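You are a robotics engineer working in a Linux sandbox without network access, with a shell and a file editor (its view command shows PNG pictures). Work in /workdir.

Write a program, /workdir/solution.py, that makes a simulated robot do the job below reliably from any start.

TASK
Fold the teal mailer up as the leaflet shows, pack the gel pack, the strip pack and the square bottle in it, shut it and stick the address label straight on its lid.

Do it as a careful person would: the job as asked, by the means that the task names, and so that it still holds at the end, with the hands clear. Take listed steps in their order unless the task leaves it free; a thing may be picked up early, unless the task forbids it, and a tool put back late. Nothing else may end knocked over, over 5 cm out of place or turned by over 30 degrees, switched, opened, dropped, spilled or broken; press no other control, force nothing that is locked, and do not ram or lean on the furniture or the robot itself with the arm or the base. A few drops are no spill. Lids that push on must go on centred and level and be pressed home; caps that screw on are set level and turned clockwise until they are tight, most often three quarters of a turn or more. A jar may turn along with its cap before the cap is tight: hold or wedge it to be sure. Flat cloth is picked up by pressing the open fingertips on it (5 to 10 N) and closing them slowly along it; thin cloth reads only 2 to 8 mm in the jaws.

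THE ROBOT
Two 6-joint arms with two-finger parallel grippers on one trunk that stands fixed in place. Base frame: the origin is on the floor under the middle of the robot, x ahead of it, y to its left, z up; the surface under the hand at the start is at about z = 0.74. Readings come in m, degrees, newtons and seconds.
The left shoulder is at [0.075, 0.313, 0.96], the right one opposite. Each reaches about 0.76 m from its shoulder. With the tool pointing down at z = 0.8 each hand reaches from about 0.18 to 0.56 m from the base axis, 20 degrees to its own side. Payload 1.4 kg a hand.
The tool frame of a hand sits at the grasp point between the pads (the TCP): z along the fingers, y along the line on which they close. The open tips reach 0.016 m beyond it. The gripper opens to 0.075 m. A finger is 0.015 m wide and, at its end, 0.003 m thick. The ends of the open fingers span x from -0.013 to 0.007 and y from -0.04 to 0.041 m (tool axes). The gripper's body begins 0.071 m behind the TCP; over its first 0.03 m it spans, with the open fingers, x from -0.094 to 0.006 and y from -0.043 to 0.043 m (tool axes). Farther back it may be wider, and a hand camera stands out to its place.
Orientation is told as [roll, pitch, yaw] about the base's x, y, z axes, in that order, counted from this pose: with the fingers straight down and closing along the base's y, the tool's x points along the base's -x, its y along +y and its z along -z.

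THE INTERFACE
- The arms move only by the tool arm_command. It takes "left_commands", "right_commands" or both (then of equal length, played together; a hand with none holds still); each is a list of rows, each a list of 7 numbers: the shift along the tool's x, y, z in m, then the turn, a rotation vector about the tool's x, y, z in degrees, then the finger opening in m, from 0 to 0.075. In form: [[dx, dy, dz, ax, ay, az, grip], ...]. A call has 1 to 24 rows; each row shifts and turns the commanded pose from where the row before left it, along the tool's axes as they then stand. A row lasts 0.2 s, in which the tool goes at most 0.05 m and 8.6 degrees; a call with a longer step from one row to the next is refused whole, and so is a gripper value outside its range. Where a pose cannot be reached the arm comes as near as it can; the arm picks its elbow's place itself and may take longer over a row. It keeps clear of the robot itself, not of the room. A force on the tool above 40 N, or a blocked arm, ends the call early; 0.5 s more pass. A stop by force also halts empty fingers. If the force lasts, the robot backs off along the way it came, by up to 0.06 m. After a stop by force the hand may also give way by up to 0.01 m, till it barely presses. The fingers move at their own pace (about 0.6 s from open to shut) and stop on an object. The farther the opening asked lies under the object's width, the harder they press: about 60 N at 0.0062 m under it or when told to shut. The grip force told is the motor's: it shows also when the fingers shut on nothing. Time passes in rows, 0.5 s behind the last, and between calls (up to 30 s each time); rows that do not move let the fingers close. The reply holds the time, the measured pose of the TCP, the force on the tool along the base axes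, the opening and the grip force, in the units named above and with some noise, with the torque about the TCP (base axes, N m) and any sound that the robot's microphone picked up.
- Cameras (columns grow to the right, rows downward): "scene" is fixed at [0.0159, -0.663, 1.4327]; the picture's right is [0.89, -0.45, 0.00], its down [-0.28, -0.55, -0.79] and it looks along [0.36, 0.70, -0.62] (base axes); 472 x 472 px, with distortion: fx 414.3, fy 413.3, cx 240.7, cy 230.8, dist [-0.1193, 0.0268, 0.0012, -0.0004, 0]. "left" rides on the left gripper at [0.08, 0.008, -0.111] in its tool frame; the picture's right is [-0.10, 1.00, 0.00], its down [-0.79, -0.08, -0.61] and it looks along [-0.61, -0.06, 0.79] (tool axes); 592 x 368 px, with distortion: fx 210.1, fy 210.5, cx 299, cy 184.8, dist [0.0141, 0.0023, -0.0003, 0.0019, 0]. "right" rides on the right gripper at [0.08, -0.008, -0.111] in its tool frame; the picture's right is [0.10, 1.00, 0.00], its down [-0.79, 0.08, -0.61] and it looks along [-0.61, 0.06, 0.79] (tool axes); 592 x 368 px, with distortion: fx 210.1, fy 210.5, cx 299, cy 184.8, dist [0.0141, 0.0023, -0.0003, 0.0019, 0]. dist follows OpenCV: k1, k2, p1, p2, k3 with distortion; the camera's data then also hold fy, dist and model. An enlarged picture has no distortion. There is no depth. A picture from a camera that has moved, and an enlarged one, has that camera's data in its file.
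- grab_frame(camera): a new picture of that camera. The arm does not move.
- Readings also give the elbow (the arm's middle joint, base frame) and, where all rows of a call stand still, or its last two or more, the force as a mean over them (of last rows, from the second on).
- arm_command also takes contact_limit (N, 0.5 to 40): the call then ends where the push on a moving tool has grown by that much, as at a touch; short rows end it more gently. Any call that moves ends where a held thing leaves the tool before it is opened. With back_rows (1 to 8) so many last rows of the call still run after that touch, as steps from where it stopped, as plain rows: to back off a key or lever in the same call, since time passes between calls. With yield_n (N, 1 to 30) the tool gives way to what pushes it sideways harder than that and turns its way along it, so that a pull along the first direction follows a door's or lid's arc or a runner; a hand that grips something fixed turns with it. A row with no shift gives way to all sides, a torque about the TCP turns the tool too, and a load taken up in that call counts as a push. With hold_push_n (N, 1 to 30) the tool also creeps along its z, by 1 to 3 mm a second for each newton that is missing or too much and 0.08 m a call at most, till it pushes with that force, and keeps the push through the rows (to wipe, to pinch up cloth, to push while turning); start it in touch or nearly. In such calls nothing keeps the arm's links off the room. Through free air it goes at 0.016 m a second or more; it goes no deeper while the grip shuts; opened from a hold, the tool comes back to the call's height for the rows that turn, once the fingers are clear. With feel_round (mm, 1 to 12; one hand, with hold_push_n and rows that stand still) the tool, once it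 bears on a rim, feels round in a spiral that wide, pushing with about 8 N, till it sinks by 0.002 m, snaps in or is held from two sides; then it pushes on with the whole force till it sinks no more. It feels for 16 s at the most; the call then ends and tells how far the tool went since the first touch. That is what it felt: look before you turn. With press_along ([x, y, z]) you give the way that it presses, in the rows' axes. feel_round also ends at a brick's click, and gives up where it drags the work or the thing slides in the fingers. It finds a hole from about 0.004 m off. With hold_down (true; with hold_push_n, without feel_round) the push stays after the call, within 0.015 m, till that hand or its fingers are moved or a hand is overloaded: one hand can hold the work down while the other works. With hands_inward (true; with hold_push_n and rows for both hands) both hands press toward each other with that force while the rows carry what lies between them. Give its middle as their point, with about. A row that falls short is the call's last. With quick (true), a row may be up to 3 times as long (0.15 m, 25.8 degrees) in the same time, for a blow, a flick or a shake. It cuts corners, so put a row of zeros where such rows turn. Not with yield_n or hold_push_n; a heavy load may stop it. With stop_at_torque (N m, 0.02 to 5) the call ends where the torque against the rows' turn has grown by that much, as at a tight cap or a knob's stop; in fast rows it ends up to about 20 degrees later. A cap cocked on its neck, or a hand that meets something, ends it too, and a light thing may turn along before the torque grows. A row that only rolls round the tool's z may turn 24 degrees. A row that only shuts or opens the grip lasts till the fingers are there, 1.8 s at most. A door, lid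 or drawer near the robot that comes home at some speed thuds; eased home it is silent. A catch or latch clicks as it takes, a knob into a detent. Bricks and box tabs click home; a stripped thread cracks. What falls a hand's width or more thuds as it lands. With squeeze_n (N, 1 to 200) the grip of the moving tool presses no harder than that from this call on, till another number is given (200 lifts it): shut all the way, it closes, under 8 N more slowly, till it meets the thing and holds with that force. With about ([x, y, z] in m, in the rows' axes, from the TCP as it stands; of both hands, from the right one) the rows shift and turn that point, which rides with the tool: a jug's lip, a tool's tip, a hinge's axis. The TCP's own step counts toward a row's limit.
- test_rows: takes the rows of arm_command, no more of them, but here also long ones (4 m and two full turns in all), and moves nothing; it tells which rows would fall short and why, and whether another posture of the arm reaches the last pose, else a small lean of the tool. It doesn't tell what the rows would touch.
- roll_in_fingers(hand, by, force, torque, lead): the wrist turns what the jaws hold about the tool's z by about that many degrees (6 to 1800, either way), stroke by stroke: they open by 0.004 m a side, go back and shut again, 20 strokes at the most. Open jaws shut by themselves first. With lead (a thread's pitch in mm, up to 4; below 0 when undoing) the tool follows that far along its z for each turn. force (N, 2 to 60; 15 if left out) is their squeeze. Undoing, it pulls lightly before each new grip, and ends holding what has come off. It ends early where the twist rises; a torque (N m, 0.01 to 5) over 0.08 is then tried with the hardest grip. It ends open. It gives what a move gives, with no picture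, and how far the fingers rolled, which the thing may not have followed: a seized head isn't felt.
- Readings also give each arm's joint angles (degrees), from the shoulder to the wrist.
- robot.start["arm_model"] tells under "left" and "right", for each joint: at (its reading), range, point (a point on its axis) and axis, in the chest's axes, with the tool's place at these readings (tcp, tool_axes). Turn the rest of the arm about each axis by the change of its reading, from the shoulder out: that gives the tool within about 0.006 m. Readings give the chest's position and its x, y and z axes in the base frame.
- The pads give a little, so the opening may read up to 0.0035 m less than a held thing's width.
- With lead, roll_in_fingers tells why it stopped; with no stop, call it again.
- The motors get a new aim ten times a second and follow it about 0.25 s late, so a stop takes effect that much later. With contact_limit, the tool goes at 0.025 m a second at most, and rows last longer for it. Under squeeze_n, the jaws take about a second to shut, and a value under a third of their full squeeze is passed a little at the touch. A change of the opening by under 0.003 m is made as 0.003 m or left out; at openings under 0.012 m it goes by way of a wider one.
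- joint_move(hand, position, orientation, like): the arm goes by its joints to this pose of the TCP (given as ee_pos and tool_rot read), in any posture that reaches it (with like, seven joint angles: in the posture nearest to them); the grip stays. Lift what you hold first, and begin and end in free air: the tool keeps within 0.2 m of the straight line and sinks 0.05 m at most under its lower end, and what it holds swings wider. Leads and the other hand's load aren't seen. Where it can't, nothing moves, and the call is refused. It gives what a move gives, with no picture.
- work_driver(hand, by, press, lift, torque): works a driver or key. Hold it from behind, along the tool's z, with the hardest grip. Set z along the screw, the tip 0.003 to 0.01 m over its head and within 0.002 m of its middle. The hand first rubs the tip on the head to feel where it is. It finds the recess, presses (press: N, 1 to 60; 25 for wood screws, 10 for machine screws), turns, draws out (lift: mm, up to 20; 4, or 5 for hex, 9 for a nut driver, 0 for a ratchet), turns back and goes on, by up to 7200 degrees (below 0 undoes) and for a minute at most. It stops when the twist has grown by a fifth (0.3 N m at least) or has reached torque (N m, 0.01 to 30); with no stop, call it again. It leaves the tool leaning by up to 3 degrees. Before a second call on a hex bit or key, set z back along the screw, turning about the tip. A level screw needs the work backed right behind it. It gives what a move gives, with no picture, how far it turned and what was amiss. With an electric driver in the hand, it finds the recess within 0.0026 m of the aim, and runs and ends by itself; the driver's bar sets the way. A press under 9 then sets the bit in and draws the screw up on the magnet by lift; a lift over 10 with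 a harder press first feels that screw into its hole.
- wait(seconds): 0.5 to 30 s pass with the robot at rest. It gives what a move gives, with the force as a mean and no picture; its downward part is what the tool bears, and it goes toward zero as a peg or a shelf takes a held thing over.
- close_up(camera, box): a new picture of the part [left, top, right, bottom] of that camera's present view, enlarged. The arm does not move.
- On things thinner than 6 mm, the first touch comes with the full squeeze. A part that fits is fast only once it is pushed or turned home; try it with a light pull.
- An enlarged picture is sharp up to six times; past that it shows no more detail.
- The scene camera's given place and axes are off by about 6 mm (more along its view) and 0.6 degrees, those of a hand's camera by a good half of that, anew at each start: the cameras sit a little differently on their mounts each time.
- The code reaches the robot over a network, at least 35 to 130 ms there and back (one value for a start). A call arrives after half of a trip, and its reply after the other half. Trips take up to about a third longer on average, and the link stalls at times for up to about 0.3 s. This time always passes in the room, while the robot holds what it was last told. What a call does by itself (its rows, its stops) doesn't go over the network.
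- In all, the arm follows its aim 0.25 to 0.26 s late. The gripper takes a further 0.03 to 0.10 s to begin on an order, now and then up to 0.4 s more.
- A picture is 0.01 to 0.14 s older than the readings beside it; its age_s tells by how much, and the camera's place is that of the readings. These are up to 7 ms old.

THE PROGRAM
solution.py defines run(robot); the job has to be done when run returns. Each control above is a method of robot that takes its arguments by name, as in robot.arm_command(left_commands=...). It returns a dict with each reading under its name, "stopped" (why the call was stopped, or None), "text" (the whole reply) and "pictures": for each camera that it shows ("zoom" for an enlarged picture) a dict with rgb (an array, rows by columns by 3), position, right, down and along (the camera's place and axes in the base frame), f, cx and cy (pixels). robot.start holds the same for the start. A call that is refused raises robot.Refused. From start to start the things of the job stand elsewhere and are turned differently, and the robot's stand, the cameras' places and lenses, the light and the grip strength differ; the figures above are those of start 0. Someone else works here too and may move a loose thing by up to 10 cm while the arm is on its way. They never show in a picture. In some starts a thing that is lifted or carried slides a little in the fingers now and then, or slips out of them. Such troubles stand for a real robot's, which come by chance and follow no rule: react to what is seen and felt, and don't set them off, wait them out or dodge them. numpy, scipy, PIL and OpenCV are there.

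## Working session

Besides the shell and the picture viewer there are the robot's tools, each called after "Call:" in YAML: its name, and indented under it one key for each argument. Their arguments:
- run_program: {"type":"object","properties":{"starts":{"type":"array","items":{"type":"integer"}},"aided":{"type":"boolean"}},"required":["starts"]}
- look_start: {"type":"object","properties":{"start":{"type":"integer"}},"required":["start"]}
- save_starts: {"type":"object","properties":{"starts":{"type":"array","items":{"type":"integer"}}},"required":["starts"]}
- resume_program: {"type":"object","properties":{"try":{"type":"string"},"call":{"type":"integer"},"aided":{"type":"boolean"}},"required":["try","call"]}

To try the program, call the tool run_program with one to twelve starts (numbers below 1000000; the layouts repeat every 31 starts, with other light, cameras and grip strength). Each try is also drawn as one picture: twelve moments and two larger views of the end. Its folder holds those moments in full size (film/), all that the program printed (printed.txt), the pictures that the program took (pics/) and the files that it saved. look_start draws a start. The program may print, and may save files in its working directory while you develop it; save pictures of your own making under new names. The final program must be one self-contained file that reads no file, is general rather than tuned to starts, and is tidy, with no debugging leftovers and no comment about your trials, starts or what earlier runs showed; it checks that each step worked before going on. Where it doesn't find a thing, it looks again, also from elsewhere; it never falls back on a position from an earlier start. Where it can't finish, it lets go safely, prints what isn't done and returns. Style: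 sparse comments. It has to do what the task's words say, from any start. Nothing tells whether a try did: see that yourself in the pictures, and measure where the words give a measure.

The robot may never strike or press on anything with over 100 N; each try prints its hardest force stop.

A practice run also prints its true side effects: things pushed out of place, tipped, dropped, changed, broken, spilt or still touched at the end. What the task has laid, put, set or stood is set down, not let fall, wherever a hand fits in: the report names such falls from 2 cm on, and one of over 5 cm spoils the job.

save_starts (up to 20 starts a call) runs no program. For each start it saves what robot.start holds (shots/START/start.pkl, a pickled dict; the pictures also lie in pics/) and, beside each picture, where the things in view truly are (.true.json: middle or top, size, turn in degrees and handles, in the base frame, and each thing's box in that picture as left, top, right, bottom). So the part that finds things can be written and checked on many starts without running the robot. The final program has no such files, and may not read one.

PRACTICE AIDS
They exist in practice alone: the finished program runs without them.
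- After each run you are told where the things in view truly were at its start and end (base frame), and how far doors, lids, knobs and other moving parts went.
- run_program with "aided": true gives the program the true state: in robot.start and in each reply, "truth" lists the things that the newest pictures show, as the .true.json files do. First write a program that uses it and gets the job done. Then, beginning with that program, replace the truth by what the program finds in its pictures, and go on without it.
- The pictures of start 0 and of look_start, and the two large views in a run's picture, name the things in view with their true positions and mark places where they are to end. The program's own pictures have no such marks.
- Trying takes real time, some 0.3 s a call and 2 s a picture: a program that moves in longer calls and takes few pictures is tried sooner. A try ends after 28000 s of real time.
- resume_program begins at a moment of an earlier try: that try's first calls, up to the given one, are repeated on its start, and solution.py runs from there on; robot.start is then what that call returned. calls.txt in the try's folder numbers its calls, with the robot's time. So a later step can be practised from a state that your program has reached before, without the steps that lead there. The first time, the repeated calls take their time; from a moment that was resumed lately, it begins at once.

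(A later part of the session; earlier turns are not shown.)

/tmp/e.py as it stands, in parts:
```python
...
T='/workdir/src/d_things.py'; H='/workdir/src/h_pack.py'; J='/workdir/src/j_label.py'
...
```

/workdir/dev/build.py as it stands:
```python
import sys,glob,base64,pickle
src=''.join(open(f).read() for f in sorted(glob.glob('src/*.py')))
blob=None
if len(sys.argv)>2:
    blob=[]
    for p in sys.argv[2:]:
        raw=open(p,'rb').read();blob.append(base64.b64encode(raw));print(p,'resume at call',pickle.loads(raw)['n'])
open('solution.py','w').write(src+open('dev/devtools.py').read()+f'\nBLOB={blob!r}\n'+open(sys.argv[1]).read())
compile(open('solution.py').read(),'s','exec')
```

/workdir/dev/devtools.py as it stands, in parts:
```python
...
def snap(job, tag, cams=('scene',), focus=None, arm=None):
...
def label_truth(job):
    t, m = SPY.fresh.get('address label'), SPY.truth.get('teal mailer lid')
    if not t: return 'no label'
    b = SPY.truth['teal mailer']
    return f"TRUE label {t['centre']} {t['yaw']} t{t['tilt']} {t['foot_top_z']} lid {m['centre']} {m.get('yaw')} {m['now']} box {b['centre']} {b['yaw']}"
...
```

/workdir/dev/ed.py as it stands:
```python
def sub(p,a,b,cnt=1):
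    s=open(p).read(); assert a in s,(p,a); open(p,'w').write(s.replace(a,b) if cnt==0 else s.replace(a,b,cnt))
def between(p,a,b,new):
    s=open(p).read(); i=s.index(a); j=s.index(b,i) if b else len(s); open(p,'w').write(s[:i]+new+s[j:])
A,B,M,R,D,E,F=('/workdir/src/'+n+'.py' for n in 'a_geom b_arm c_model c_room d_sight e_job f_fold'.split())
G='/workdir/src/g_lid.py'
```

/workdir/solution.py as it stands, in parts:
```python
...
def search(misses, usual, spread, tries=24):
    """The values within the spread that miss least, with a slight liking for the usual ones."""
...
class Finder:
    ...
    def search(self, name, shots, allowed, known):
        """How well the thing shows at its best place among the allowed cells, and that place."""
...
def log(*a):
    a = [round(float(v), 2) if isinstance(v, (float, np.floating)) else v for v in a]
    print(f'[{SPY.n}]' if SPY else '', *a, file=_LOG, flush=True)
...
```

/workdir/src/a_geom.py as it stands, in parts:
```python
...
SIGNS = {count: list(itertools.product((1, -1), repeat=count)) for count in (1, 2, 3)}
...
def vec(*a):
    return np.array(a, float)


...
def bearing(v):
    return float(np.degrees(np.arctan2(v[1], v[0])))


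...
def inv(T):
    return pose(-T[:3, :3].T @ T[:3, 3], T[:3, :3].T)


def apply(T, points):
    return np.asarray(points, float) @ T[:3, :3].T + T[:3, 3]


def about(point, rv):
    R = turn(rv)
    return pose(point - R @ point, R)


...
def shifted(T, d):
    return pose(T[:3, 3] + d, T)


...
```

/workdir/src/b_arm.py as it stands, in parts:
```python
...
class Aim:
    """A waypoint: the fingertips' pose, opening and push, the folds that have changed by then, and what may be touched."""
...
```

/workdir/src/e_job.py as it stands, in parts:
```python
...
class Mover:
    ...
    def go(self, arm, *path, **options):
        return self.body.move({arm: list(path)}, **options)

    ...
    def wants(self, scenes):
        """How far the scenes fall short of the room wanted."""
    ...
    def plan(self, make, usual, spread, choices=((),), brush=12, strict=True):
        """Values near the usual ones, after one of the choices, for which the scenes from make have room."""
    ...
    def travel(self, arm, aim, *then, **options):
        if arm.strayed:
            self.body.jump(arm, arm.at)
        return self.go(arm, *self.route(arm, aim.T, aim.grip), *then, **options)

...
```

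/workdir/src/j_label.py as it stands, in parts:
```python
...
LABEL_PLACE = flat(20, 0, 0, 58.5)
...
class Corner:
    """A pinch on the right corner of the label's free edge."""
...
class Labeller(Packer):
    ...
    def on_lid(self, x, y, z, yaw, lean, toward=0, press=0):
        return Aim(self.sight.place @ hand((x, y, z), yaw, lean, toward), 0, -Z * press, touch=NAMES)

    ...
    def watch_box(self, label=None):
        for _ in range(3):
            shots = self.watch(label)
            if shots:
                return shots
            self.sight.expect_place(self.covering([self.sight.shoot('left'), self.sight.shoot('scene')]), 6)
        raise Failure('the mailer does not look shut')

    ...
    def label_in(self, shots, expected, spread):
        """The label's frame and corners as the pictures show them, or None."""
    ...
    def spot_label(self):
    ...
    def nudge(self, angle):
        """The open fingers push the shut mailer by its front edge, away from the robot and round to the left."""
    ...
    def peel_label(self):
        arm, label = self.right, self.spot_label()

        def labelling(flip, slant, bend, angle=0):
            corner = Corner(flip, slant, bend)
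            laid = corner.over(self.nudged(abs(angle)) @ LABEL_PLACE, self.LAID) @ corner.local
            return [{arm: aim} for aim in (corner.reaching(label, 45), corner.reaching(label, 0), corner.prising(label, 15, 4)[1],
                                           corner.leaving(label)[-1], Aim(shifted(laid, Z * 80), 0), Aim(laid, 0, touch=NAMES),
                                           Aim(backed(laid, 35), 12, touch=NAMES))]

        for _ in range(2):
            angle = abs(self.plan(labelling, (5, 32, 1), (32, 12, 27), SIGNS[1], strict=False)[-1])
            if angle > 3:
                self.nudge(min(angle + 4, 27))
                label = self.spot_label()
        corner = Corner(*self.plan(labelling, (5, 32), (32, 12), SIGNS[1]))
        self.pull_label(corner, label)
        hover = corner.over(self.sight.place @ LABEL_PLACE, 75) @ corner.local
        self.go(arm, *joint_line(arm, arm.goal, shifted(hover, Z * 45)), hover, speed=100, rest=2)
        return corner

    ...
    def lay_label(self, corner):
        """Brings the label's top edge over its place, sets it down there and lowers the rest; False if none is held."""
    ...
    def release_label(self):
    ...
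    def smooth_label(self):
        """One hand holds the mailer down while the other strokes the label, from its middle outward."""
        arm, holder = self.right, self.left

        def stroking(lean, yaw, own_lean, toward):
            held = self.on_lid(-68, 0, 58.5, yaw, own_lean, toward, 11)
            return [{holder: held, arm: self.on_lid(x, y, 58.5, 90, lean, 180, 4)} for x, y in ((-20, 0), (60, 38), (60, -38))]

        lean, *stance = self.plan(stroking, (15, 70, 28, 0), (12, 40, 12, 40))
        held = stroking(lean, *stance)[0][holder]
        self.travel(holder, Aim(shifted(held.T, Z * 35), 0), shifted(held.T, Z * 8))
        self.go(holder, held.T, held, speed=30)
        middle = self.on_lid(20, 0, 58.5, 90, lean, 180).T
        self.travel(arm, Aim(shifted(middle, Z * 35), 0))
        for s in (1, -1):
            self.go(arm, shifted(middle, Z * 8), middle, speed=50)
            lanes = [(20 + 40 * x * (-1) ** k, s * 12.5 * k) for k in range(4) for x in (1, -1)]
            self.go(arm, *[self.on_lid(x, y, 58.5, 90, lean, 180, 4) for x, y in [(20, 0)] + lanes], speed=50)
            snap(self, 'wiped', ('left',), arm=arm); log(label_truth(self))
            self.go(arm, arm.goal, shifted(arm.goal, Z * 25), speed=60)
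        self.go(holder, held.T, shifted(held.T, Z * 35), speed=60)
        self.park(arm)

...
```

```bash
cd /workdir && d=runs/132_start55; sed -E 's/ +/ /g' $d/log.txt | cut -c1-170 | head -48; ls $d; sed -n 1,75p src/e_job.py
```

```text
[3] find address label 0.99 at [ 359.4 -398.9 75. ] off [-10.6 -9.9] -1.4
[3] plan labelling [ -1. -22. 39. 8.] [ 6. 51. 30. 11. 50. 24.] 0.01 
[6] plan viewing [ 20. 0. 170. 90. 22.] [ 29. 205. 229. 50. 50. 50.] 0.0 
[8] box 0.76 [-0.3 -1.4 0.4] -1.2
[8] plan viewing [-90. 10. 150. 70. 25.] [ 39. 183. 192. 50. 50. 50.] 0.0 
[10] box 0.67 [ 1. -2. -0.8] -0.81
[10] nudged 12.17 err [10. 3.9 0. ] -1.1 tL=93(-3) wL=103(-13) oL=90(+0) iL=87(+3) feL=90(+0) lid=92(-2) back=91(-1) flap=88(+2) front=90(+1) tR=90(-1) iR=89(+1) oR=90(+1
[13] find address label 1.0 at [ 359.5 -398.5 75. ] off [-10.5 -9.5] -1.0
[13] plan labelling [ -1. -22. 39. 8.] [ 6. 51. 39. 11. 50. 50.] 0.01 
[16] plan viewing [ 20. 0. 170. 90. 22.] [ 31. 205. 248. 50. 50. 50.] 0.0 
[18] box 0.77 [ 1.2 -3.8 0.4] -1.6
[18] plan viewing [-90. 10. 150. 70. 25.] [ 44. 183. 192. 50. 50. 50.] 0.0 
[20] box 0.64 [ 2.6 -3.9 -0.9] -1.12
[20] nudged 11.98 err [10.4 2.3 0. ] -0.5 tL=93(-3) wL=103(-13) oL=90(+0) iL=87(+3) feL=90(+0) lid=92(-2) back=91(-1) flap=88(+2) front=90(+1) tR=90(-1) iR=89(+1) oR=90(+
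[23] find address label 0.99 at [ 360.4 -397.4 75. ] off [-9.6 -8.4] -1.4
[23] plan labelling [ -1. -23. 37.] [ 6. 51. 38. 18. 50. 50.] 0.0 
[26] reached [0.431, 0.008, 0.741] -68.0 t0 tL=93 oL=90 feL=90 iL=87 wL=103 feR=90 tR=90 oR=90 iR=89 lid=92 front=90 flap=88 back=91 | r at [ 344.6 -261.2 78.2] goal [ 34
[28] prised 15 [ 0.6 -0.5 -0.7] 1.05 {'name': 'label feeder', 'centre': [0.405, -0.402, 0.777], 'size': [0.12, 0.118, 0.075], 'yaw': -109.0, 'tilt': 0, 'foot_top_z': [0.7
[30] peeled [0.431, 0.008, 0.741] -68.0 t0 tL=93 oL=90 feL=90 iL=87 wL=103 lid=92 front=90 flap=88 feR=90 back=91 tR=90 oR=90 iR=89 | r at [ 362.8 -241.2 203.5] goal [ 36
[32] plan viewing [ 25. 1. 172. 96. 16.] [ 20. 209. 259. 50. 50. 20.] 0.0 
[34] box 0.62 [ 0.5 -3.3 -0.2] 0.21
[34] plan viewing [-90. 10. 150. 70. 25.] [ 43. 183. 192. 50. 50. 24.] 0.0 
[36] box 0.61 [ 0.2 -1.8 -0.6] -0.51
[36] label 0 0.38 [-3.1 -7.5 -0.1 7.2 -1.3 4.7 6. -0.9]
[36] label -15 0.19 [-3.9 -6.7 0.7 1.7 -1.1 3.1 5.8 -1.8]
[36] label 15 0.35 [ 1.7 -5.3 -1.6 5.6 1.3 -2.4 1.4 -0.8]
[36] label -30 0.23 [ -4.8 -10.5 -4.2 3.1 2.6 4.4 2.6 -3.3]
[36] label 30 0.25 [ 2.1 -4.4 1.2 6.1 5.2 3.9 -9. 3.2]
[38] plan viewing [ 25. 1. 172. 97. 16.] [ 20. 208. 257. 50. 50. 20.] 0.0 
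[40] box 1.0 [-0.1 -2. 0.4] -0.35
[40] plan viewing [-90. 10. 150. 70. 25.] [ 43. 183. 190. 50. 50. 23.] 0.0 
[42] box 0.57 [ 0. 1.1 -0.8] -0.33
[42] label 0 0.75 [ 0.1 0.8 5. -10.1 2.7 5.6 17.7 5.5]
[42] hover [ 47.4 -35.1 82.2 34.8 31.9 19.7 -56.8 24.4 28.8 -44.4 -43.9 89.6] [-0. -5.7 -1.2] [ 33.2 -32. -4.9] TRUE label [0.431, -0.009, 0.847] -61.0 t47 [0.814, 0.88] 
[43] plan viewing [ 23. 0. 173. 94. 19.] [ 25. 209. 254. 50. 50. 20.] 0.0 
[45] box 0.67 [-0.1 -1.8 -0.1] 0.0
[45] plan viewing [-91. 10. 150. 68. 26.] [ 44. 182. 188. 50. 50. 20.] 0.0 
[47] box 0.68 [ 0.3 1.4 -0. ] 0.25
[47] label 0 0.86 [ 0.5 -3.2 4.9 -9.7 4.6 5.9 19.5 2.3]
[47] hover [ 52.4 -21.1 76.1 46.9 47.9 15.2 -45.6 41.3 14.5 -39.8 -24.6 79.5] [0. 0.4 0.3] [ 32.6 -27.3 -5.1] TRUE label [0.453, -0.008, 0.837] -62.0 t45 [0.807, 0.867] l
[47] SAVED hover
[49] touch [0.431, 0.008, 0.741] -68.0 t0 tR=90 lid=92 oR=90 flap=88 front=90 tL=93 back=91 wL=103 oL=90 iL=87 feL=90 | r at [ 58.3 -6.7 105.6] goal [ 57.6 -7.6 105.6] F 
[49] TRUE label [0.457, -0.007, 0.824] -62.0 t46 [0.796, 0.852] lid [0.431, 0.008, 0.797] None 91.5 box [0.431, 0.008, 0.741] -68.0
[51] laid [0.431, 0.008, 0.741] -68.0 t0 tR=90 lid=92 iR=89 flap=88 front=90 oR=90 tL=93 back=91 wL=103 oL=90 iL=87 feL=90 | r at [ 52.3 -25.8 71.6] goal [ 51.9 -26.3 67.
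[51] TRUE label [0.446, -0.009, 0.809] -63.0 t4 [0.8, 0.818] lid [0.431, 0.008, 0.797] None 91.5 box [0.431, 0.008, 0.741] -68.0
[51] plan pinning [ 22. 8. -17.] [ 8. 101. 204. 50. 50. 12.] 0.14 
[55] open [0.431, 0.008, 0.741] -68.0 t0 lid=91 tR=90 back=91 iR=89 flap=88 front=89 oR=90 wL=103 tL=93 iL=87 oL=90 feL=90 | r at [ 50.5 -23.1 75.9] goal [ 51.9 -26.3 71.
[57] out [0.431, 0.008, 0.741] -68.0 t0 lid=91 back=91 front=89 flap=88 tR=90 iR=89 oR=90 wL=103 tL=93 iL=87 oL=90 feL=90 | r at [ 38.2 -56.8 82.8] goal [ 36.7 -54.2 86.2
calls.txt
film
film.png
log.txt
pics
printed.txt
s026_reached.jpg
s030_peeled.jpg
s049_touch.jpg
s051_laid.jpg
s055_open.jpg
s057_out.jpg
shots_003_feeder.pkl
shots_008_watch.pkl
shots_010_watch.pkl
shots_013_feeder.pkl
shots_018_watch.pkl
shots_020_watch.pkl
shots_023_feeder.pkl
shots_034_watch.pkl
shots_036_watch.pkl
shots_040_watch.pkl
shots_042_watch.pkl
shots_045_watch.pkl
shots_047_watch.pkl
solution.py
state_hover.pkl
# ---------------------------------------------------------------- planning moves

def hand(p, yaw, lean=0.0, toward=None):
    """Fingertips at p, the sloping side of the fingers toward yaw, the tips leaning toward a bearing."""
    toward = yaw if toward is None else toward
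    return pose(p, turn(vec(sin(toward), -cos(toward), 0) * lean) @ turn(Z * yaw) @ DOWN)


def sided(s, T):
    """A hand's pose in the mailer's frame, mirrored where s is -1."""
    return np.diag([s, 1, 1, 1]) @ T @ np.diag([1, s, 1, 1])


def backed(T, d):
    return T @ pose((0, 0, -d))


def in_reach(arm, T):
    """The pose, drawn toward the shoulder as far as the arm needs."""
    inward = unit((vec(60, 300 * arm.side, 0) - T[:3, 3]) * (1, 1, 0))
    return next((E for d in range(0, 200, 8) if arm.room(E := shifted(T, inward * d)) > 6), T)


def joint_line(arm, A, B):
    a, b = inverse(arm.side, A)[0], inverse(arm.side, B)[0]
    n = int(max(np.linalg.norm(A[:3, 3] - B[:3, 3]) / 28, abs(a - b).max() / 12)) + 1
    swept = [forward(arm.side, a + t * (b - a)) for t in np.arange(1, n) / n]
    straight = [pose(p, T) for p, T in zip(np.linspace(A[:3, 3], B[:3, 3], n + 1)[1:], swept)]
    return (straight if all(arm.room(T) > 1 for T in straight) else swept) + [B]


class Mover:
    # The room wanted: to joint limits, the table, the trunk, things from casing and fingers, and the other arm.
    ROOM = vec(6, 12, 20, 12, 5, 20)
    edge = 0.0

    def __init__(self, robot):
        self.robot = robot
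        self.body = Body(robot)
        self.left, self.right = self.body.left, self.body.right
        self.sight = Sight(robot, self.body)
        self.finder = Finder(self.sight)
        self.places, self.things, self.cards = {}, {}, {}

    def other(self, arm):
        return self.left if arm is self.right else self.right

    def go(self, arm, *path, **options):
        return self.body.move({arm: list(path)}, **options)

    def rest_pose(self, arm):
        return hand((300, 290 * arm.side, 940), -45 * arm.side, 25)

    def way(self, v, s=1):
        return self.sight.place[:3, :3] @ (vec(*v) * (s, 1, 1))

    def card(self, changes):
        """Points on each panel after these changes to the folds and the place."""
        folds = {**self.sight.folds, **changes}
        place = folds.pop('place', self.sight.place)
        key = tuple(folds.values())
        if key not in self.cards:
            if len(self.cards) > 300:
                self.cards.clear()
            self.cards[key] = {name: apply(T, POINTS[name]) for name, T in frames(folds).items()}
        return {name: apply(place, points) for name, points in self.cards[key].items()}

    def obstacles(self, changes):
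        return {name: p[p[:, 2] > TABLE + 8] for name, p in {**self.card(changes), **self.things}.items()}

    def crowding(self, changes):
        """How far the mailer would fall short of room to the things, the trunk and the table's edge."""
        card = np.vstack(list(self.card(changes).values()))[::3]
        gaps = [cKDTree(points).query(card, distance_upper_bound=60)[0].min() for points in self.things.values()]
        gaps += [card[:, 0].min() - 150, apply(changes['place'], block((-70, 70), (-54, 54), (0,)))[:, 0].min() - self.edge + 15]
```

```bash
cd /workdir && cat dev/lib.py; ls dev; sed -n 75,222p src/e_job.py
```

```text
import glob,pickle,sys
exec(''.join(open(f).read() for f in sorted(glob.glob('/workdir/src/*.py'))))
np.set_printoptions(precision=1,suppress=True,linewidth=200)
def offline(path):
    d=pickle.load(open(path,'rb'));st=pickle.load(open('/workdir/shots/0/start.pkl','rb'))
    job=Job(type('R',(),dict(start=st)))
    vars(job).update({k: Pinch(*v[1:]) if isinstance(v, tuple) and v[:1] == ('Pinch',) else v for k, v in d['job'].items()}); vars(job.left).update(d['left']); vars(job.right).update(d['right'])
    job.sight.mount=d['mount'];job.sight.keep(d['x'],d['P']);return job
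def log(*a): print(*[round(float(v),2) if isinstance(v,(float,np.floating)) else v for v in a])
def blank(x=450,y=0,yaw=-90,folds={}):
    job=Job(type('R',(),dict(start=pickle.load(open('/workdir/shots/0/start.pkl','rb')))))
    job.sight.expect_place(flat(x,y,yaw),1)
    for k,v in folds.items(): job.sight.expect(k,v,1)
    for a in (job.left,job.right): a.restart(job.rest_pose(a));a.read=a.wanted;a.grip=0
    return job
def layout(k):
    """A dry job on a layout, from the truth."""
    T=pickle.load(open('/workdir/dev/layouts.pkl','rb'))[k]; m=T['teal mailer']
    job=blank(m['centre'][0]*1000,m['centre'][1]*1000,m['yaw'])
    job.edge=200 if k in (4,7,8,17,18,20,21) else 250 if k in (0,5,22,23,24,27) else 350 if k in (6,12,14,15,28,29,30) else 300
    for n in SIZES: job.note_thing(n,flat(T[n]['centre'][0]*1000,T[n]['centre'][1]*1000,T[n]['yaw'],TABLE+75*(n==LABEL)))
    job.things['border']=np.vstack([block((job.edge+460,),range(-250,250,12),(TABLE,)),block(range(job.edge+30,700,12),(590,),(TABLE,))])
    return job
def load_shots(path):
    d=pickle.load(open(path,'rb')); job=blank(); job.sight.mount=d['mount']; job.sight.keep(d['x'],d['P']); out=[]
    for s in d['shots']:
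        shot=Shot(s['camera'],{**s['picture'],'rgb':cv2.imdecode(s['picture']['rgb'],1)},job.body); shot.hands=s['hands']; shot.T=s['T']; out.append(shot)
    return job,out,d['truth']
def paint(shot,*masks):
    im=np.ascontiguousarray(shot.rgb[...,::-1]).astype('u1')
    for m,c in zip(masks,((0,0,255),(0,255,0),(255,0,0),(0,255,255))):
        cv2.drawContours(im,cv2.findContours(np.asarray(m).astype('u1'),cv2.RETR_LIST,cv2.CHAIN_APPROX_NONE)[0],-1,c,1)
    return im
def sheet(ims,cols,scale=1,out='/workdir/pics/m.png'):
    ims=[cv2.resize(i,None,fx=scale,fy=scale,interpolation=cv2.INTER_AREA if scale<1 else cv2.INTER_CUBIC) for i in ims]
    h,w=max(i.shape[0] for i in ims),max(i.shape[1] for i in ims)
    ims=[np.pad(i,((0,h-i.shape[0]),(0,w-i.shape[1]),(0,0))) for i in ims]
    while len(ims)%cols: ims.append(ims[0]*0)
    cv2.imwrite(out,np.vstack([np.hstack(ims[i:i+cols]) for i in range(0,len(ims),cols)]))
def off(*a): return ''
build.py
calib.pkl
calib.py
calib2.py
devtools.py
dry.py
dryall.sh
ed.py
geom.py
items.py
last.sh
latch.py
layouts.pkl
lib.py
logs.sh
mont.py
old_f_fold.py
old_sweep.py
part.sh
rect.py
show.sh
summ.py
sysid.py
sysid2.py
sysid3.py
t.py
tips.py
top.py
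trunk.py
var.sh
        gaps += [card[:, 0].min() - 150, apply(changes['place'], block((-70, 70), (-54, 54), (0,)))[:, 0].min() - self.edge + 15]
        return np.maximum(0, 1 - np.array(gaps) / 25)

    def postures(self, arm, aim=None):
        """Where the arm is and, if it pushes, where it is commanded to be."""
        aim = aim or Aim(arm.goal, arm.grip, arm.push)
        poses = [aim.T] + ([bent(arm.side, aim.T, aim.push)] if np.linalg.norm(aim.push) > 3 else [])
        return [Posture(arm.side, T, aim.grip) for T in poses]

    def room(self, scenes):
        """The room of each hand in each scene (arm -> aim); an arm that is left out stays where it is."""
        present, found = {arm: self.postures(arm) for arm in (self.left, self.right)}, []
        for scene in scenes:
            placed = {**present, **{arm: self.postures(arm, aim) for arm, aim in scene.items()}}
            apart = min(a.gap(b) for a in placed[self.left] for b in placed[self.right])
            parts = self.obstacles({k: v for aim in scene.values() for k, v in aim.folds.items()})
            for arm, aim in scene.items():
                me = placed[arm][0]
                firm, soft = (np.vstack([NOTHING] + [p for name, p in parts.items() if (name in aim.touch) == touched])
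                              for touched in (False, True))
                casing, finger = hand_gaps(aim.T, aim.grip, NOTHING if aim.holds_on else firm)
                casing = min(casing, hand_gaps(aim.T, aim.grip, NOTHING if aim.holds_on else soft)[0])
                found.append((min(arm.room(p.T) for p in placed[arm]), me.table_gap(),
                              min(p.trunk_gap() for p in placed[arm]),
                              min(casing, me.link_gap(firm), me.link_gap(soft)), finger, apart))
        return np.array(found)

    def wants(self, scenes):
        """How far the scenes fall short of the room wanted."""
        flips = 0
        for arm in (self.left, self.right):
            joints = [inverse(arm.side, scene[arm].T)[0][5] for scene in scenes if arm in scene]
            flips += (abs(np.diff(joints)) > 170).sum()
        moved = [self.crowding(aim.folds) for scene in scenes for aim in scene.values() if 'place' in aim.folds]
        return np.r_[np.ravel(moved), np.maximum(0, 1 - self.room(scenes) / self.ROOM).ravel(), 10.0 * flips]

    def plan(self, make, usual, spread, choices=((),), brush=12, strict=True):
        """Values near the usual ones, after one of the choices, for which the scenes from make have room."""
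        def cost(choice, values):
            return np.square(self.wants(make(*choice, *values))).sum()

        found = []
        for choice in sorted(choices, key=lambda choice: cost(choice, usual)):
            values = search(lambda values: self.wants(make(*choice, *values)), usual, spread)
            found.append((cost(choice, values), (*choice, *values)))
            if found[-1][0] < 0.3:
                break
        best = min(found)[1]
        least = self.room(make(*best)).min(0)
        log('plan', make.__name__, np.round(best), least.round(), min(found)[0], why(self, make(*best)))
        if strict and (least < (0, -2, -5, -brush, -brush, -8)).any():
            raise NoRoom('the hands have no room')
        return best

    def plan_scenes(self, make, *ranges):
        return make(*self.plan(make, *ranges))

    def route(self, arm, T, grip):
        """A clear way from where the hand is to T."""
        A, best = arm.goal, (np.inf, None)
        for rise, out in [(0, 0)] + [(r, o) for o in (0, 70, 150) for r in (30, 70, 120, 180, 240)]:
            tops = [pose((*E[:2, 3], max(E[2, 3], min(A[2, 3], T[2, 3]) + rise)), E) for E in (A, T)]
            tops = [shifted(E, (-out / 3, out * arm.side, 0)) for E in tops] if rise else []
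            stops = [A, *tops, T]
            aims = [Aim(E, grip) for P, Q in zip(stops, stops[1:]) for E in joint_line(arm, P, Q)]
            cost = (rise + out) / 500 + 3 * np.square(self.wants([{arm: aim} for aim in aims])[:-7]).sum()
            if cost < best[0]:
                best = cost, aims
            if best[0] < 0.3 + rise / 500:
                break
        if best[0] > 2:
            log('route', arm.name, best[0], self.room([{arm: aim} for aim in best[1]]).min(0).round(), len(best[1]), why(self, [{arm: aim} for aim in best[1]]))
        return best[1]

    def travel(self, arm, aim, *then, **options):
        if arm.strayed:
            self.body.jump(arm, arm.at)
        return self.go(arm, *self.route(arm, aim.T, aim.grip), *then, **options)

    def park(self, arm):
        self.travel(arm, Aim(self.rest_pose(arm), arm.grip), speed=200)

    def overview(self, arms):
        """Pictures of the table from above, ending in the rest pose."""
        shots = []
        for x, z, lean in ((300, 1010, 0), (470, 1000, 18), (None, None, None)):
            self.body.move({arm: [Aim(hand((x, 300 * arm.side, z), 0, lean) if x else self.rest_pose(arm), 0)]
                            for arm in arms}, speed=200, rest=1)
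            shots += [self.sight.shoot(arm.name) for arm in arms]
        return shots

    def note_thing(self, name, place):
        self.places[name] = place
        if name == LABEL:
            self.things[name] = solid(place @ pose((0, 25, -FEEDER_TOP / 2)), (120, 143, FEEDER_TOP), 15)
        else:
            self.things[name] = solid(place @ pose(Z * SIZES[name][2] / 2), SIZES[name])

    def find(self, name, shots, near=None):
        """Looks for a thing in the pictures: on its side of the table, or at a place and then round about it."""
        x, y, _ = np.moveaxis(GRID, 2, 0)
        table = (x > self.edge) & (x < 820) & (abs(y) < 600)
        if near is None:
            areas = [((y < -100) if name == LABEL else (y > -50), 0.45)]
        else:
            areas = [(np.hypot(x - near[0, 3], y - near[1, 3]) < reach, least) for reach, least in ((22, 0.7), (150, 0.45))]
        for area, least in areas:
            score, place = self.finder.search(name, shots, table & area, self.places)
            if score > least:
                fitted = self.finder.refine(name, shots, place)
                if np.linalg.norm((fitted - place)[:3, 3]) < 22:
                    self.note_thing(name, fitted)
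                    log('find', name, score, off(name, fitted))
                    return True
        log('missed', name, score)
        return False

    def survey(self):
        arms = self.left, self.right
        shots = self.overview(arms) + [self.sight.shoot('scene')]
        log('blank', self.sight.find_blank(shots[-3:]))
        for shot in shots[::-1][:3]:
            log('fit', self.sight.fit([shot], (24, 18, 12, 8, 5, 3, 3)))
        for arm in arms:
            self.calibrate(arm)
        for shot in shots:
            self.finder.sort_pixels(shot)
        keep_shots(self, 'survey', shots)
        self.edge, self.things['border'] = self.finder.free_table(shots)
        far = self.things['border'][(self.things['border'][:, 0] > self.edge + 300) & (abs(self.things['border'][:, 1]) < 450)]
        self.things['leaflet'] = np.vstack([far + (0.3 * z, 0, z) for z in range(15, 200, 25)])
        log('edge', self.edge, len(far), err(self))
        for name in SIZES:
            if not self.find(name, [shot for shot in shots if shot.camera == ('right' if name == LABEL else 'left')]):
                raise Failure(f'the {name} is not to be seen')

    def calibrate(self, arm):
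        centre, s, tips = apply(self.sight.place, (0, 40, 0)), arm.side, False
        ahead = bearing(centre - (60, 300 * s, 0))
        for back, height, yaw, lean, toward in ((60, 110, 0, 25, 0), (30, 70, -60, 25, -40), (10, 60, 0, 15, 0),
                                                (50, 70, 70, 25, 50)):
            p = centre + (-back * cos(ahead), -back * sin(ahead), height)
            self.go(arm, Aim(in_reach(arm, hand(p, ahead + s * yaw, lean, ahead + s * toward)), 0 if tips else 75), rest=1)
            tips = tips or self.sight.see_fingertips(arm)
            log('calib', tips, self.sight.fit([self.sight.shoot(arm.name)], (14, 10, 6, 4, 3)))
        self.go(arm, Aim(self.rest_pose(arm), 0))
```

```bash
cd /workdir && python3 - <<'E'
import glob,re,numpy as np
np.set_printoptions(precision=1,suppress=True,linewidth=200)
for r in sorted(glob.glob('runs/*_start*'))[-140:]:
    try: T=open(r+'/log.txt').read().split('\n')
    except: continue
    L=[i for i,l in enumerate(T) if '] hover' in l]
    if not L: continue
    l=T[L[-1]]; m=re.search(r'hover \[(.*?)\] \[(.*?)\] \[(.*?)\]',l)
    if not m: continue
    c=np.array(m[1].split(),float)
    if len(c)!=12: continue
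    c=c.reshape(4,3); b=lambda v:np.degrees(np.arctan2(v[1],v[0]))
    fit=re.search(r'label \S+ (\S+) \[(.*?)\]',T[L[-1]-1])
    tr=[re.search(r'TRUE label \[.*?\] (\S+) t.*box \[.*?\] (\S+)',x) for x in T[L[-1]:]]
    tr=[float(t[1])-float(t[2]) for t in tr if t]
    d=[re.search(r'\] done \[.*?\] (\S+)',x) for x in T[L[-1]:]]; d=[x[1] for x in d if x]
    off=re.search(r"twist = level \+ Z \* \(?([-\d.]*)",open(r+'/solution.py').read())
    pl=[x for x in T if 'plan labelling' in x]
    print(r[5:].ljust(13), 'top %.1f bot %.1f side %.1f'%(b(c[1]-c[2]),b(c[0]-c[3]),b(c[1]+c[2]-c[0]-c[3])-90), 'dz %.1f %.1f'%(c[1,2]-c[2,2],c[0,2]-c[3,2]),'tw',m[2].split()[2], off and off[1],'true',tr[:1],tr[-1:],d, fit and np.array(fit[2].split(),float)[3:], pl and pl[-1].split(']')[1][16:])
E
```

```text
097_start62   top 3.8 bot 2.9 side 4.9 dz -0.7 -2.7 tw -0.7 1.2 true [5.0] [-1.0] ['-0.82'] [-9.   0.2  0.  16.2  2.8] [ 1.  5. 32.
097_start67   top 3.2 bot 2.7 side 4.6 dz -1.6 -2.5 tw -0.3 1.2 true [5.0] [-1.0] ['-0.93'] [-9.  -0.2 -8.5 14.6  3. ] [-1.  5. 32.
097_start71   top 1.9 bot 0.9 side 2.6 dz 0.5 -1.7 tw 1.5 1.2 true [3.0] [-1.0] ['-0.96'] [-7.2  0.5 -1.1 19.1  3.5] [-1.  5. 32.
097_start72   top 3.5 bot 2.5 side 4.2 dz -0.2 -2.2 tw -0.4 1.2 true [5.0] [-1.0] ['-1.21'] [-8.9 -0.6  0.9 15.4  2.6] [ 1.  5. 32.
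097_start74   top 3.2 bot 2.1 side 4.5 dz 0.0 -2.8 tw 0.3 1.2 true [4.0] [-1.0] ['-0.94'] [-6.3  1.4 -1.  21.6  3.7] [-1.  5. 32.
097_start76   top 2.9 bot 2.2 side 3.5 dz 0.2 -1.2 tw 0.3 1.2 true [4.0] [-1.0] ['-0.5'] [-8.5 -0.2 -3.2 17.   3.4] [-1.  5. 32.
097_start89   top 2.7 bot 1.8 side 3.2 dz 0.6 -1.5 tw 0.5 1.2 true [4.0] [0.0] ['-0.33'] [-8.   0.6 -0.5 17.6  3.1] [-1.  5. 32.
097_start91   top 3.0 bot 1.2 side 3.1 dz 1.7 -5.4 tw -0.6 1.2 true [3.0] [0.0] ['-0.47'] [ 5.3 -2.8 -3.4 13.  -0.6] [-1. -2. 32.
120_start48   top 3.8 bot 2.6 side 4.4 dz 0.1 -2.7 tw -0.1 1.8 true [5.0] [-1.0] ['-1.01'] [-8.  -0.9  2.7 15.3  2.2] [-1.  5. 32.
120_start57   top 3.9 bot 3.0 side 4.3 dz 0.6 -1.4 tw -0.3 1.8 true [6.0] [0.0] ['-0.27'] [-9.  -0.6  0.8 15.8  2.7] [ 1.  5. 32.
120_start59   top 3.1 bot 2.4 side 3.4 dz 0.5 -1.2 tw 0.5 1.8 true [5.0] [1.0] ['0.23'] [-8.8 -1.1  6.2 15.4  2.8] [ 1.  5. 32.
120_start61   top 4.2 bot 3.2 side 4.8 dz 0.9 -1.5 tw -0.2 1.8 true [6.0] [1.0] ['0.23'] [-7.7  0.6  1.  19.9  3.6] [-1.  5. 32.
120_start64   top 2.7 bot 1.6 side 3.9 dz -0.7 -3.0 tw 1.3 1.8 true [5.0] [0.0] ['0.1'] [-8.1  0.1  0.2 18.8  3.3] [-1.  5. 32.
120_start65   top 4.6 bot 3.7 side 5.5 dz -0.5 -2.5 tw -1. 1.8 true [6.0] [0.0] ['-0.61'] [-8.  -0.7  1.  15.5  2.7] [-1.  5. 32.
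120_start66   top 4.7 bot 3.7 side 5.6 dz -0.6 -2.6 tw -1.1 1.8 true [6.0] [-1.0] ['-1.01'] [-8.1 -1.2  4.2 15.3  2.6] [ 1.  6. 35.
120_start69   top 3.8 bot 3.2 side 4.9 dz -0.9 -2.3 tw -0.2 1.8 true [6.0] [1.0] ['0.25'] [-8.7 -0.9  7.2 16.3  3.2] [ 1.  5. 32.
132_start55   top 4.1 bot 2.2 side 4.8 dz 0.7 -3.4 tw 0.3 1.8 true [6.0] [5.0] [] [-9.7  4.6  5.9 19.5  2.3] [ -1. -23.  37.
```

```bash
cd /workdir && python3 - <<'E'
exec(open('/workdir/dev/ed.py').read())
J='/workdir/src/j_label.py'
between(J, "        for _ in range(2):\n            angle = abs(self.plan(labelling", "        corner = Corner(*self.plan(labelling", '''        for _ in range(2):
            *stance, angle = self.plan(labelling, (5, 32, 1), (32, 12, 27), SIGNS[1], strict=False)
            if abs(angle) < 3 or np.square(self.wants(labelling(*stance))).sum() < 0.15:
                break
            self.nudge(min(abs(angle) + 4, 27))
            label = self.spot_label()
''')
between(J, "        def stroking(lean, yaw, own_lean, toward):", "        self.travel(holder, Aim(shifted(held.T", '''        def stroke(x, y, yaw, lean, press=4):
            return self.on_lid(x, y, 58.5, yaw, lean, yaw + 90, press)

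        def stroking(yaw, lean, *holding):
            held = self.on_lid(-68, 0, 58.5, *holding, 11)
            return [{holder: held, arm: stroke(x, y, yaw, lean)} for x, y in ((-20, 0), (60, 38), (60, -38))]

        stance = self.plan(stroking, (90, 15, 70, 28, 0), (20, 12, 40, 12, 40))
        held = stroking(*stance)[0][holder]
''')
sub(J, "middle = self.on_lid(20, 0, 58.5, 90, lean, 180).T", "middle = stroke(20, 0, *stance[:2]).T")
sub(J, "*[self.on_lid(x, y, 58.5, 90, lean, 180, 4) for x, y in [(20, 0)] + lanes]", "*[stroke(x, y, *stance[:2]) for x, y in [(20, 0)] + lanes]")
sub(J, "def stroke(x, y, yaw, lean, press=4):", "def stroke(x, y, yaw, lean):")
sub(J, "yaw, lean, yaw + 90, press)", "yaw, lean, yaw + 90, 4)")
E
cat > exp/e72.py <<'E'
def experiment(job):
    self = job; arm = self.right
    corner = self.peel_label()
    self.lay_label(corner)
    def tell(tag):
        snap(self, tag, ('left',), arm=arm); log(label_truth(self))
    place = self.sight.place @ LABEL_PLACE
    def measure():
        place = self.sight.place @ LABEL_PLACE
        shots = self.watch_box(place)
        seen = self.label_in(shots, self.sight.place @ LABEL_PLACE, vec(6, 6, 1, 1, 1, 5, 1, 1))
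        if seen: T = inv(self.sight.place @ LABEL_PLACE) @ seen[0]; log('SEEN', T[:3, 3], bearing(T[:, 0]), label_truth(self))
    measure()
    start = arm.goal
    for a in (3, 6):
        self.go(arm, about(apply(place, Y * 20), Z * -a) @ start, speed=15, spin=5, rest=2); tell(f'turn{a}')
    measure()
    self.release_label()
    self.smooth_label()
    measure()
E
python3 dev/build.py exp/e72.py runs/120_start55/state_make_sure_shut.pkl
```

```text
runs/120_start55/state_make_sure_shut.pkl resume at call 543
```

Call:
resume_program:
  try: "120_start55"
  call: 543
  aided: true

```text
start 55: the program ran to its end; ended at 1017 s after 89 calls; force stops 0; side effects: none; picture: runs/133_start55/film.png
truly, at the start (base frame, m): teal mailer middle [0.427, 0.038, 0.741], turned -126.0 degrees; gel pack middle [0.556, 0.283, 0.748], turned 134.0 degrees; teal mailer inside top [0.43, 0.036, 0.743], turned -126.0 degrees; strip pack middle [0.37, 0.262, 0.748], turned -16.0 degrees; square bottle middle [0.329, 0.394, 0.755], turned 168.0 degrees; address label middle [0.37, -0.389, 0.815], turned -109.0 degrees; teal mailer right front ear middle [0.291, -0.011, 0.741], turned to -0.0 degrees (shut 90.0, open 0.0); teal mailer right wall top middle [0.334, -0.092, 0.741], turned to 0.0 degrees (shut 90.0, open 0.0); teal mailer right outer wall middle [0.353, -0.066, 0.741], turned to -0.0 degrees (shut 90.0, open 0.0); teal mailer right inner wall middle [0.315, -0.118, 0.741], turned to 0.0 degrees (shut 90.0, open 0.0); manifold lid middle [0.343, 0.724, 0.765], turned -90.0 degrees; teal mailer front wall middle [0.36, 0.086, 0.741], turned to 0.0 degrees (shut 90.0, open 0.0); teal mailer right back ear middle [0.424, -0.106, 0.741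], turned to 0.0 degrees (shut 90.0, open 0.0); teal mailer back wall middle [0.494, -0.01, 0.741], turned to -0.0 degrees (shut 90.0, open 0.0); stopcock holder middle [0.45, 0.74, 0.748], turned -90.0 degrees; teal mailer right lid wing middle [0.498, -0.146, 0.741], turned to 0.0 degrees (shut 90.0, open 0.0)
truly, at the end (base frame, m): teal mailer middle [0.379, 0.002, 0.741], turned -89.0 degrees; address label middle [0.385, -0.013, 0.8], turned -90.0 degrees; teal mailer left wall top middle [0.377, 0.097, 0.799], turned to 92.6 degrees (shut 90.0, open 0.0); teal mailer left lid wing middle [0.378, 0.084, 0.777], turned to 103.3 degrees (shut 90.0, open 0.0); teal mailer left outer wall middle [0.377, 0.1, 0.771], turned to 89.5 degrees (shut 90.0, open 0.0); teal mailer left inner wall middle [0.377, 0.093, 0.771], turned to 86.7 degrees (shut 90.0, open 0.0); teal mailer left front ear middle [0.347, 0.096, 0.769], turned to 89.5 degrees (shut 90.0, open 0.0); teal mailer lid middle [0.379, 0.002, 0.797], turned to 91.3 degrees (shut 90.0, open 0.0); teal mailer back wall middle [0.432, 0.002, 0.771], turned to 91.2 degrees (shut 90.0, open 0.0); teal mailer tuck flap middle [0.327, 0.001, 0.769], turned to 88.2 degrees (shut 90.0, open 0.0); teal mailer front wall middle [0.324, 0.001, 0.77], turned to 89.2 degrees (shut 90.0, open 0.0); teal mailer right wall top middle [0.38, -0.094, 0.799], turned to 90.5 degrees (shut 90.0, open 0.0); teal mailer right inner wall middle [0.38, -0.09, 0.771], turned to 88.8 degrees (shut 90.0, open 0.0); teal mailer right outer wall middle [0.38, -0.097, 0.771], turned to 89.5 degrees (shut 90.0, open 0.0); teal mailer right front ear middle [0.349, -0.094, 0.769], turned to 89.5 degrees (shut 90.0, open 0.0); label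 feeder middle [0.406, -0.402, 0.777], turned -108.0 degrees
truly, parts that move: teal mailer right front ear turns from 90 (shut) to 0 (open) degrees: -0 at the start, -0 to 89.5 on the way, 89.5 at the end; teal mailer right wall top turns from 90 (shut) to 0 (open) degrees: 0 at the start, 0 to 90.5 on the way, 90.5 at the end; teal mailer right outer wall turns from 90 (shut) to 0 (open) degrees: -0 at the start, -0 to 89.5 on the way, 89.5 at the end; teal mailer right inner wall turns from 90 (shut) to 0 (open) degrees: 0 at the start, 0 to 88.8 on the way, 88.8 at the end; teal mailer front wall turns from 90 (shut) to 0 (open) degrees: 0 at the start, 0 to 89.4 on the way, 89.2 at the end; teal mailer right back ear turns from 90 (shut) to 0 (open) degrees: 0 at the start, 0 to 0 on the way, 0 at the end; teal mailer back wall turns from 90 (shut) to 0 (open) degrees: -0 at the start, -0 to 91.3 on the way, 91.2 at the end; teal mailer right lid wing turns from 90 (shut) to 0 (open) degrees: 0 at the start, 0 to 103.3 on the way, 103.2 at the end
```

```bash
cd /workdir; d=$(ls -d runs/* | sort | tail -1); grep -vE "plan viewing|\] box|\] (wiped|open|out|reached|peeled|prised) " $d/log.txt | sed -E 's/ +/ /g; s/t0 .*\| r/| r/; s/lid \[.*box/box/' | cut -c1-230 | tail -42
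```

```text
[22] label 0 0.54 [-2.5 1.1 3.9 -9.1 2. 4.5 20.8 4.3]
[22] label -15 0.46 [-2.6 -2.8 1.9 -6.7 -0.1 3.6 21. 6.9]
[22] label 15 0.7 [ 4.2 1.7 1.6 -3.8 5.6 0.7 24.4 4.2]
[22] hover [ 53.6 -38.8 78. 27. 32.8 25.6 -62.6 12. 40. -35.4 -57.5 95.5] [-0. -8.8 -8.8] [ 28.8 -32.7 -1.6] TRUE label [0.373, -0.011, 0.857] -78.0 t45 [0.818, 0.896] box [0.379, 0.002, 0.741] -89.0
[23] route left 4.05 [ -0. 206. 210. 50. 50. 13.] 10 7l.reach[-38. 50. 35. 87. -10. 50.]=-0
[25] route left 3.33 [ -0. 181. 192. 50. 50. 15.] 10 1l.reach[-38. 50. 36. 86. -10. 50.]=-0
[27] label 0 0.89 [ -3.1 0.2 3.4 -10.9 1.5 11.6 13.4 1.7]
[27] hover [ 45.8 -23.8 70.8 46. 46.4 11.1 -46.4 46.5 10.2 -46.3 -21.7 72.6] [0. 0.5 3.6] [ 36.2 -30.9 -3.3] TRUE label [0.396, -0.019, 0.835] -87.0 t46 [0.801, 0.869] box [0.379, 0.002, 0.741] -89.0
[28] route left 4.79 [ -1. 205. 206. 50. 50. 18.] 10 7l.reach[-37. 52. 32. 88. -10. 48.]=-1
[30] route left 5.24 [ -2. 183. 192. 50. 50. 20.] 10 1l.reach[-37. 52. 32. 88. -10. 48.]=-2
[32] label 0 0.91 [-3.3 2. 4.3 -9.2 1.1 11.1 14.3 3.8]
[32] hover [ 51.2 -19.3 66.7 47.4 50.8 6.9 -44.7 46.3 6.4 -41. -24.1 66. ] [0. 0.3 0.4] [ 36.8 -33.1 -4.1] TRUE label [0.398, -0.022, 0.832] -83.0 t45 [0.799, 0.865] box [0.379, 0.002, 0.741] -89.0
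[33] route left 2.35 [ 1. 206. 208. 50. 50. 18.] 10 7l.reach[-37. 49. 37. 85. -11. 49.]=1
[35] route left 2.36 [ 1. 183. 193. 50. 50. 18.] 10 1l.reach[-37. 49. 37. 85. -11. 49.]=1
[37] label 0 0.78 [-2. 0.3 4.6 -7.6 2.8 10.8 18.7 5.8]
[37] hover [ 54.3 -20.5 69.6 49.5 49.5 9.2 -42.8 44.4 9.3 -38.1 -26.8 67.8] [ 0. -0. 0.2] [ 34.7 -31.7 -4.6] TRUE label [0.396, -0.024, 0.834] -83.0 t45 [0.801, 0.867] box [0.379, 0.002, 0.741] -89.0
[42] label 0 0.86 [-2.1 0.5 5.1 -6.9 3.5 10.2 22.2 6.7]
[42] hover [ 52.1 -20.9 70.9 47.4 49. 9.9 -45. 43.7 9.1 -40.4 -27.4 68.1] [0. 0.6 0.4] [ 34.1 -31.2 -4.7] TRUE label [0.396, -0.022, 0.835] -83.0 t45 [0.802, 0.869] box [0.379, 0.002, 0.741] -89.0
[42] SAVED hover
[44] touch [0.379, 0.002, 0.741] -89.0 | r at [ 59.5 -11.4 109. ] goal [ 59. -11.2 108.4] F [-0.1 -0.7 -0. ] w 0.0
[44] TRUE label [0.398, -0.021, 0.829] -82.0 t44 [0.797, 0.86] box [0.379, 0.002, 0.741] -89.0
[46] laid [0.379, 0.002, 0.741] -89.0 | r at [ 50.8 -27.6 72.4] goal [ 53.4 -30.2 67.5] F [-0.7 -1. -0.3] w 0.0
[46] TRUE label [0.388, -0.014, 0.809] -84.0 t4 [0.8, 0.818] box [0.379, 0.002, 0.741] -89.0
[50] label 0 0.93 [-1.7 12.5 1. 0.4 1.2 4.3 -1. -0.6]
[50] SEEN [-4.8 9.7 2.1] 4.31 TRUE label [0.388, -0.014, 0.809] -84.0 t4 [0.8, 0.818] box [0.379, 0.002, 0.741] -89.0
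[52] turn3 [0.379, 0.002, 0.741] -89.0 | r at [ 50.5 -30.8 73.5] goal [ 50.8 -32.9 67.5] F [-0.1 -1.4 -0.6] w 0.0
[52] TRUE label [0.387, -0.015, 0.809] -87.0 t4 [0.8, 0.818] box [0.379, 0.002, 0.741] -89.0
[54] turn6 [0.379, 0.002, 0.742] -89.0 | r at [ 46.7 -32.8 72. ] goal [ 48.1 -34.4 67.5] F [ 0.2 -0.9 -0.4] w 0.0
[54] TRUE label [0.387, -0.013, 0.807] -90.0 t4 [0.799, 0.816] box [0.379, 0.002, 0.742] -89.0
[58] label 0 0.97 [-6.8 8. 1. 0.4 1.5 -1.3 -0.7 -0.3]
[58] SEEN [-5.9 8.9 2.3] -1.27 TRUE label [0.387, -0.013, 0.807] -90.0 t4 [0.799, 0.816] box [0.379, 0.002, 0.741] -89.0
[58] plan pinning [ 78. 12. -15.] [ 23. 98. 143. 50. 50. 2.] 0.85 2l.arms=2
[64] TRUE label [0.386, -0.012, 0.8] -90.0 t3 [0.797, 0.803] box [0.379, 0.002, 0.741] -89.0
[65] ! arm_command ['right hand out of reach, approached as far as the arm can: row 2 (row 2: the arm would meet the other arm; short by 0.021 m and 0.0 degrees)']
[66] plan stroking [86. 18. 78. 31. 6.] [47. 87. 95. 50. 50. 19.] 0.0 
[66] route left 7.57 [ 18. 122. 138. 50. 25. 0.] 8 0l.arms=10 3l.arms=9 4l.arms=9 5l.arms=0 6l.arms=4 7l.arms=0
[69] route right 9.08 [ 15. 92. 38. 50. 28. -12.] 20 0r.arms=-12 1r.arms=8
[76] TRUE label [0.386, -0.013, 0.8] -90.0 t3 [0.797, 0.803] box [0.379, 0.002, 0.741] -89.0
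[82] TRUE label [0.385, -0.013, 0.8] -90.0 t3 [0.797, 0.803] box [0.379, 0.002, 0.741] -89.0
[89] label 0 1.0 [-6.5 5.2 -0. 1.8 -0.3 -0.6 -0.6 -0.1]
[89] SEEN [-6.1 5.6 0.9] -0.62 TRUE label [0.385, -0.013, 0.8] -90.0 t3 [0.797, 0.803] box [0.379, 0.002, 0.741] -89.0
[89] real 369.54 cpu 13.11
```

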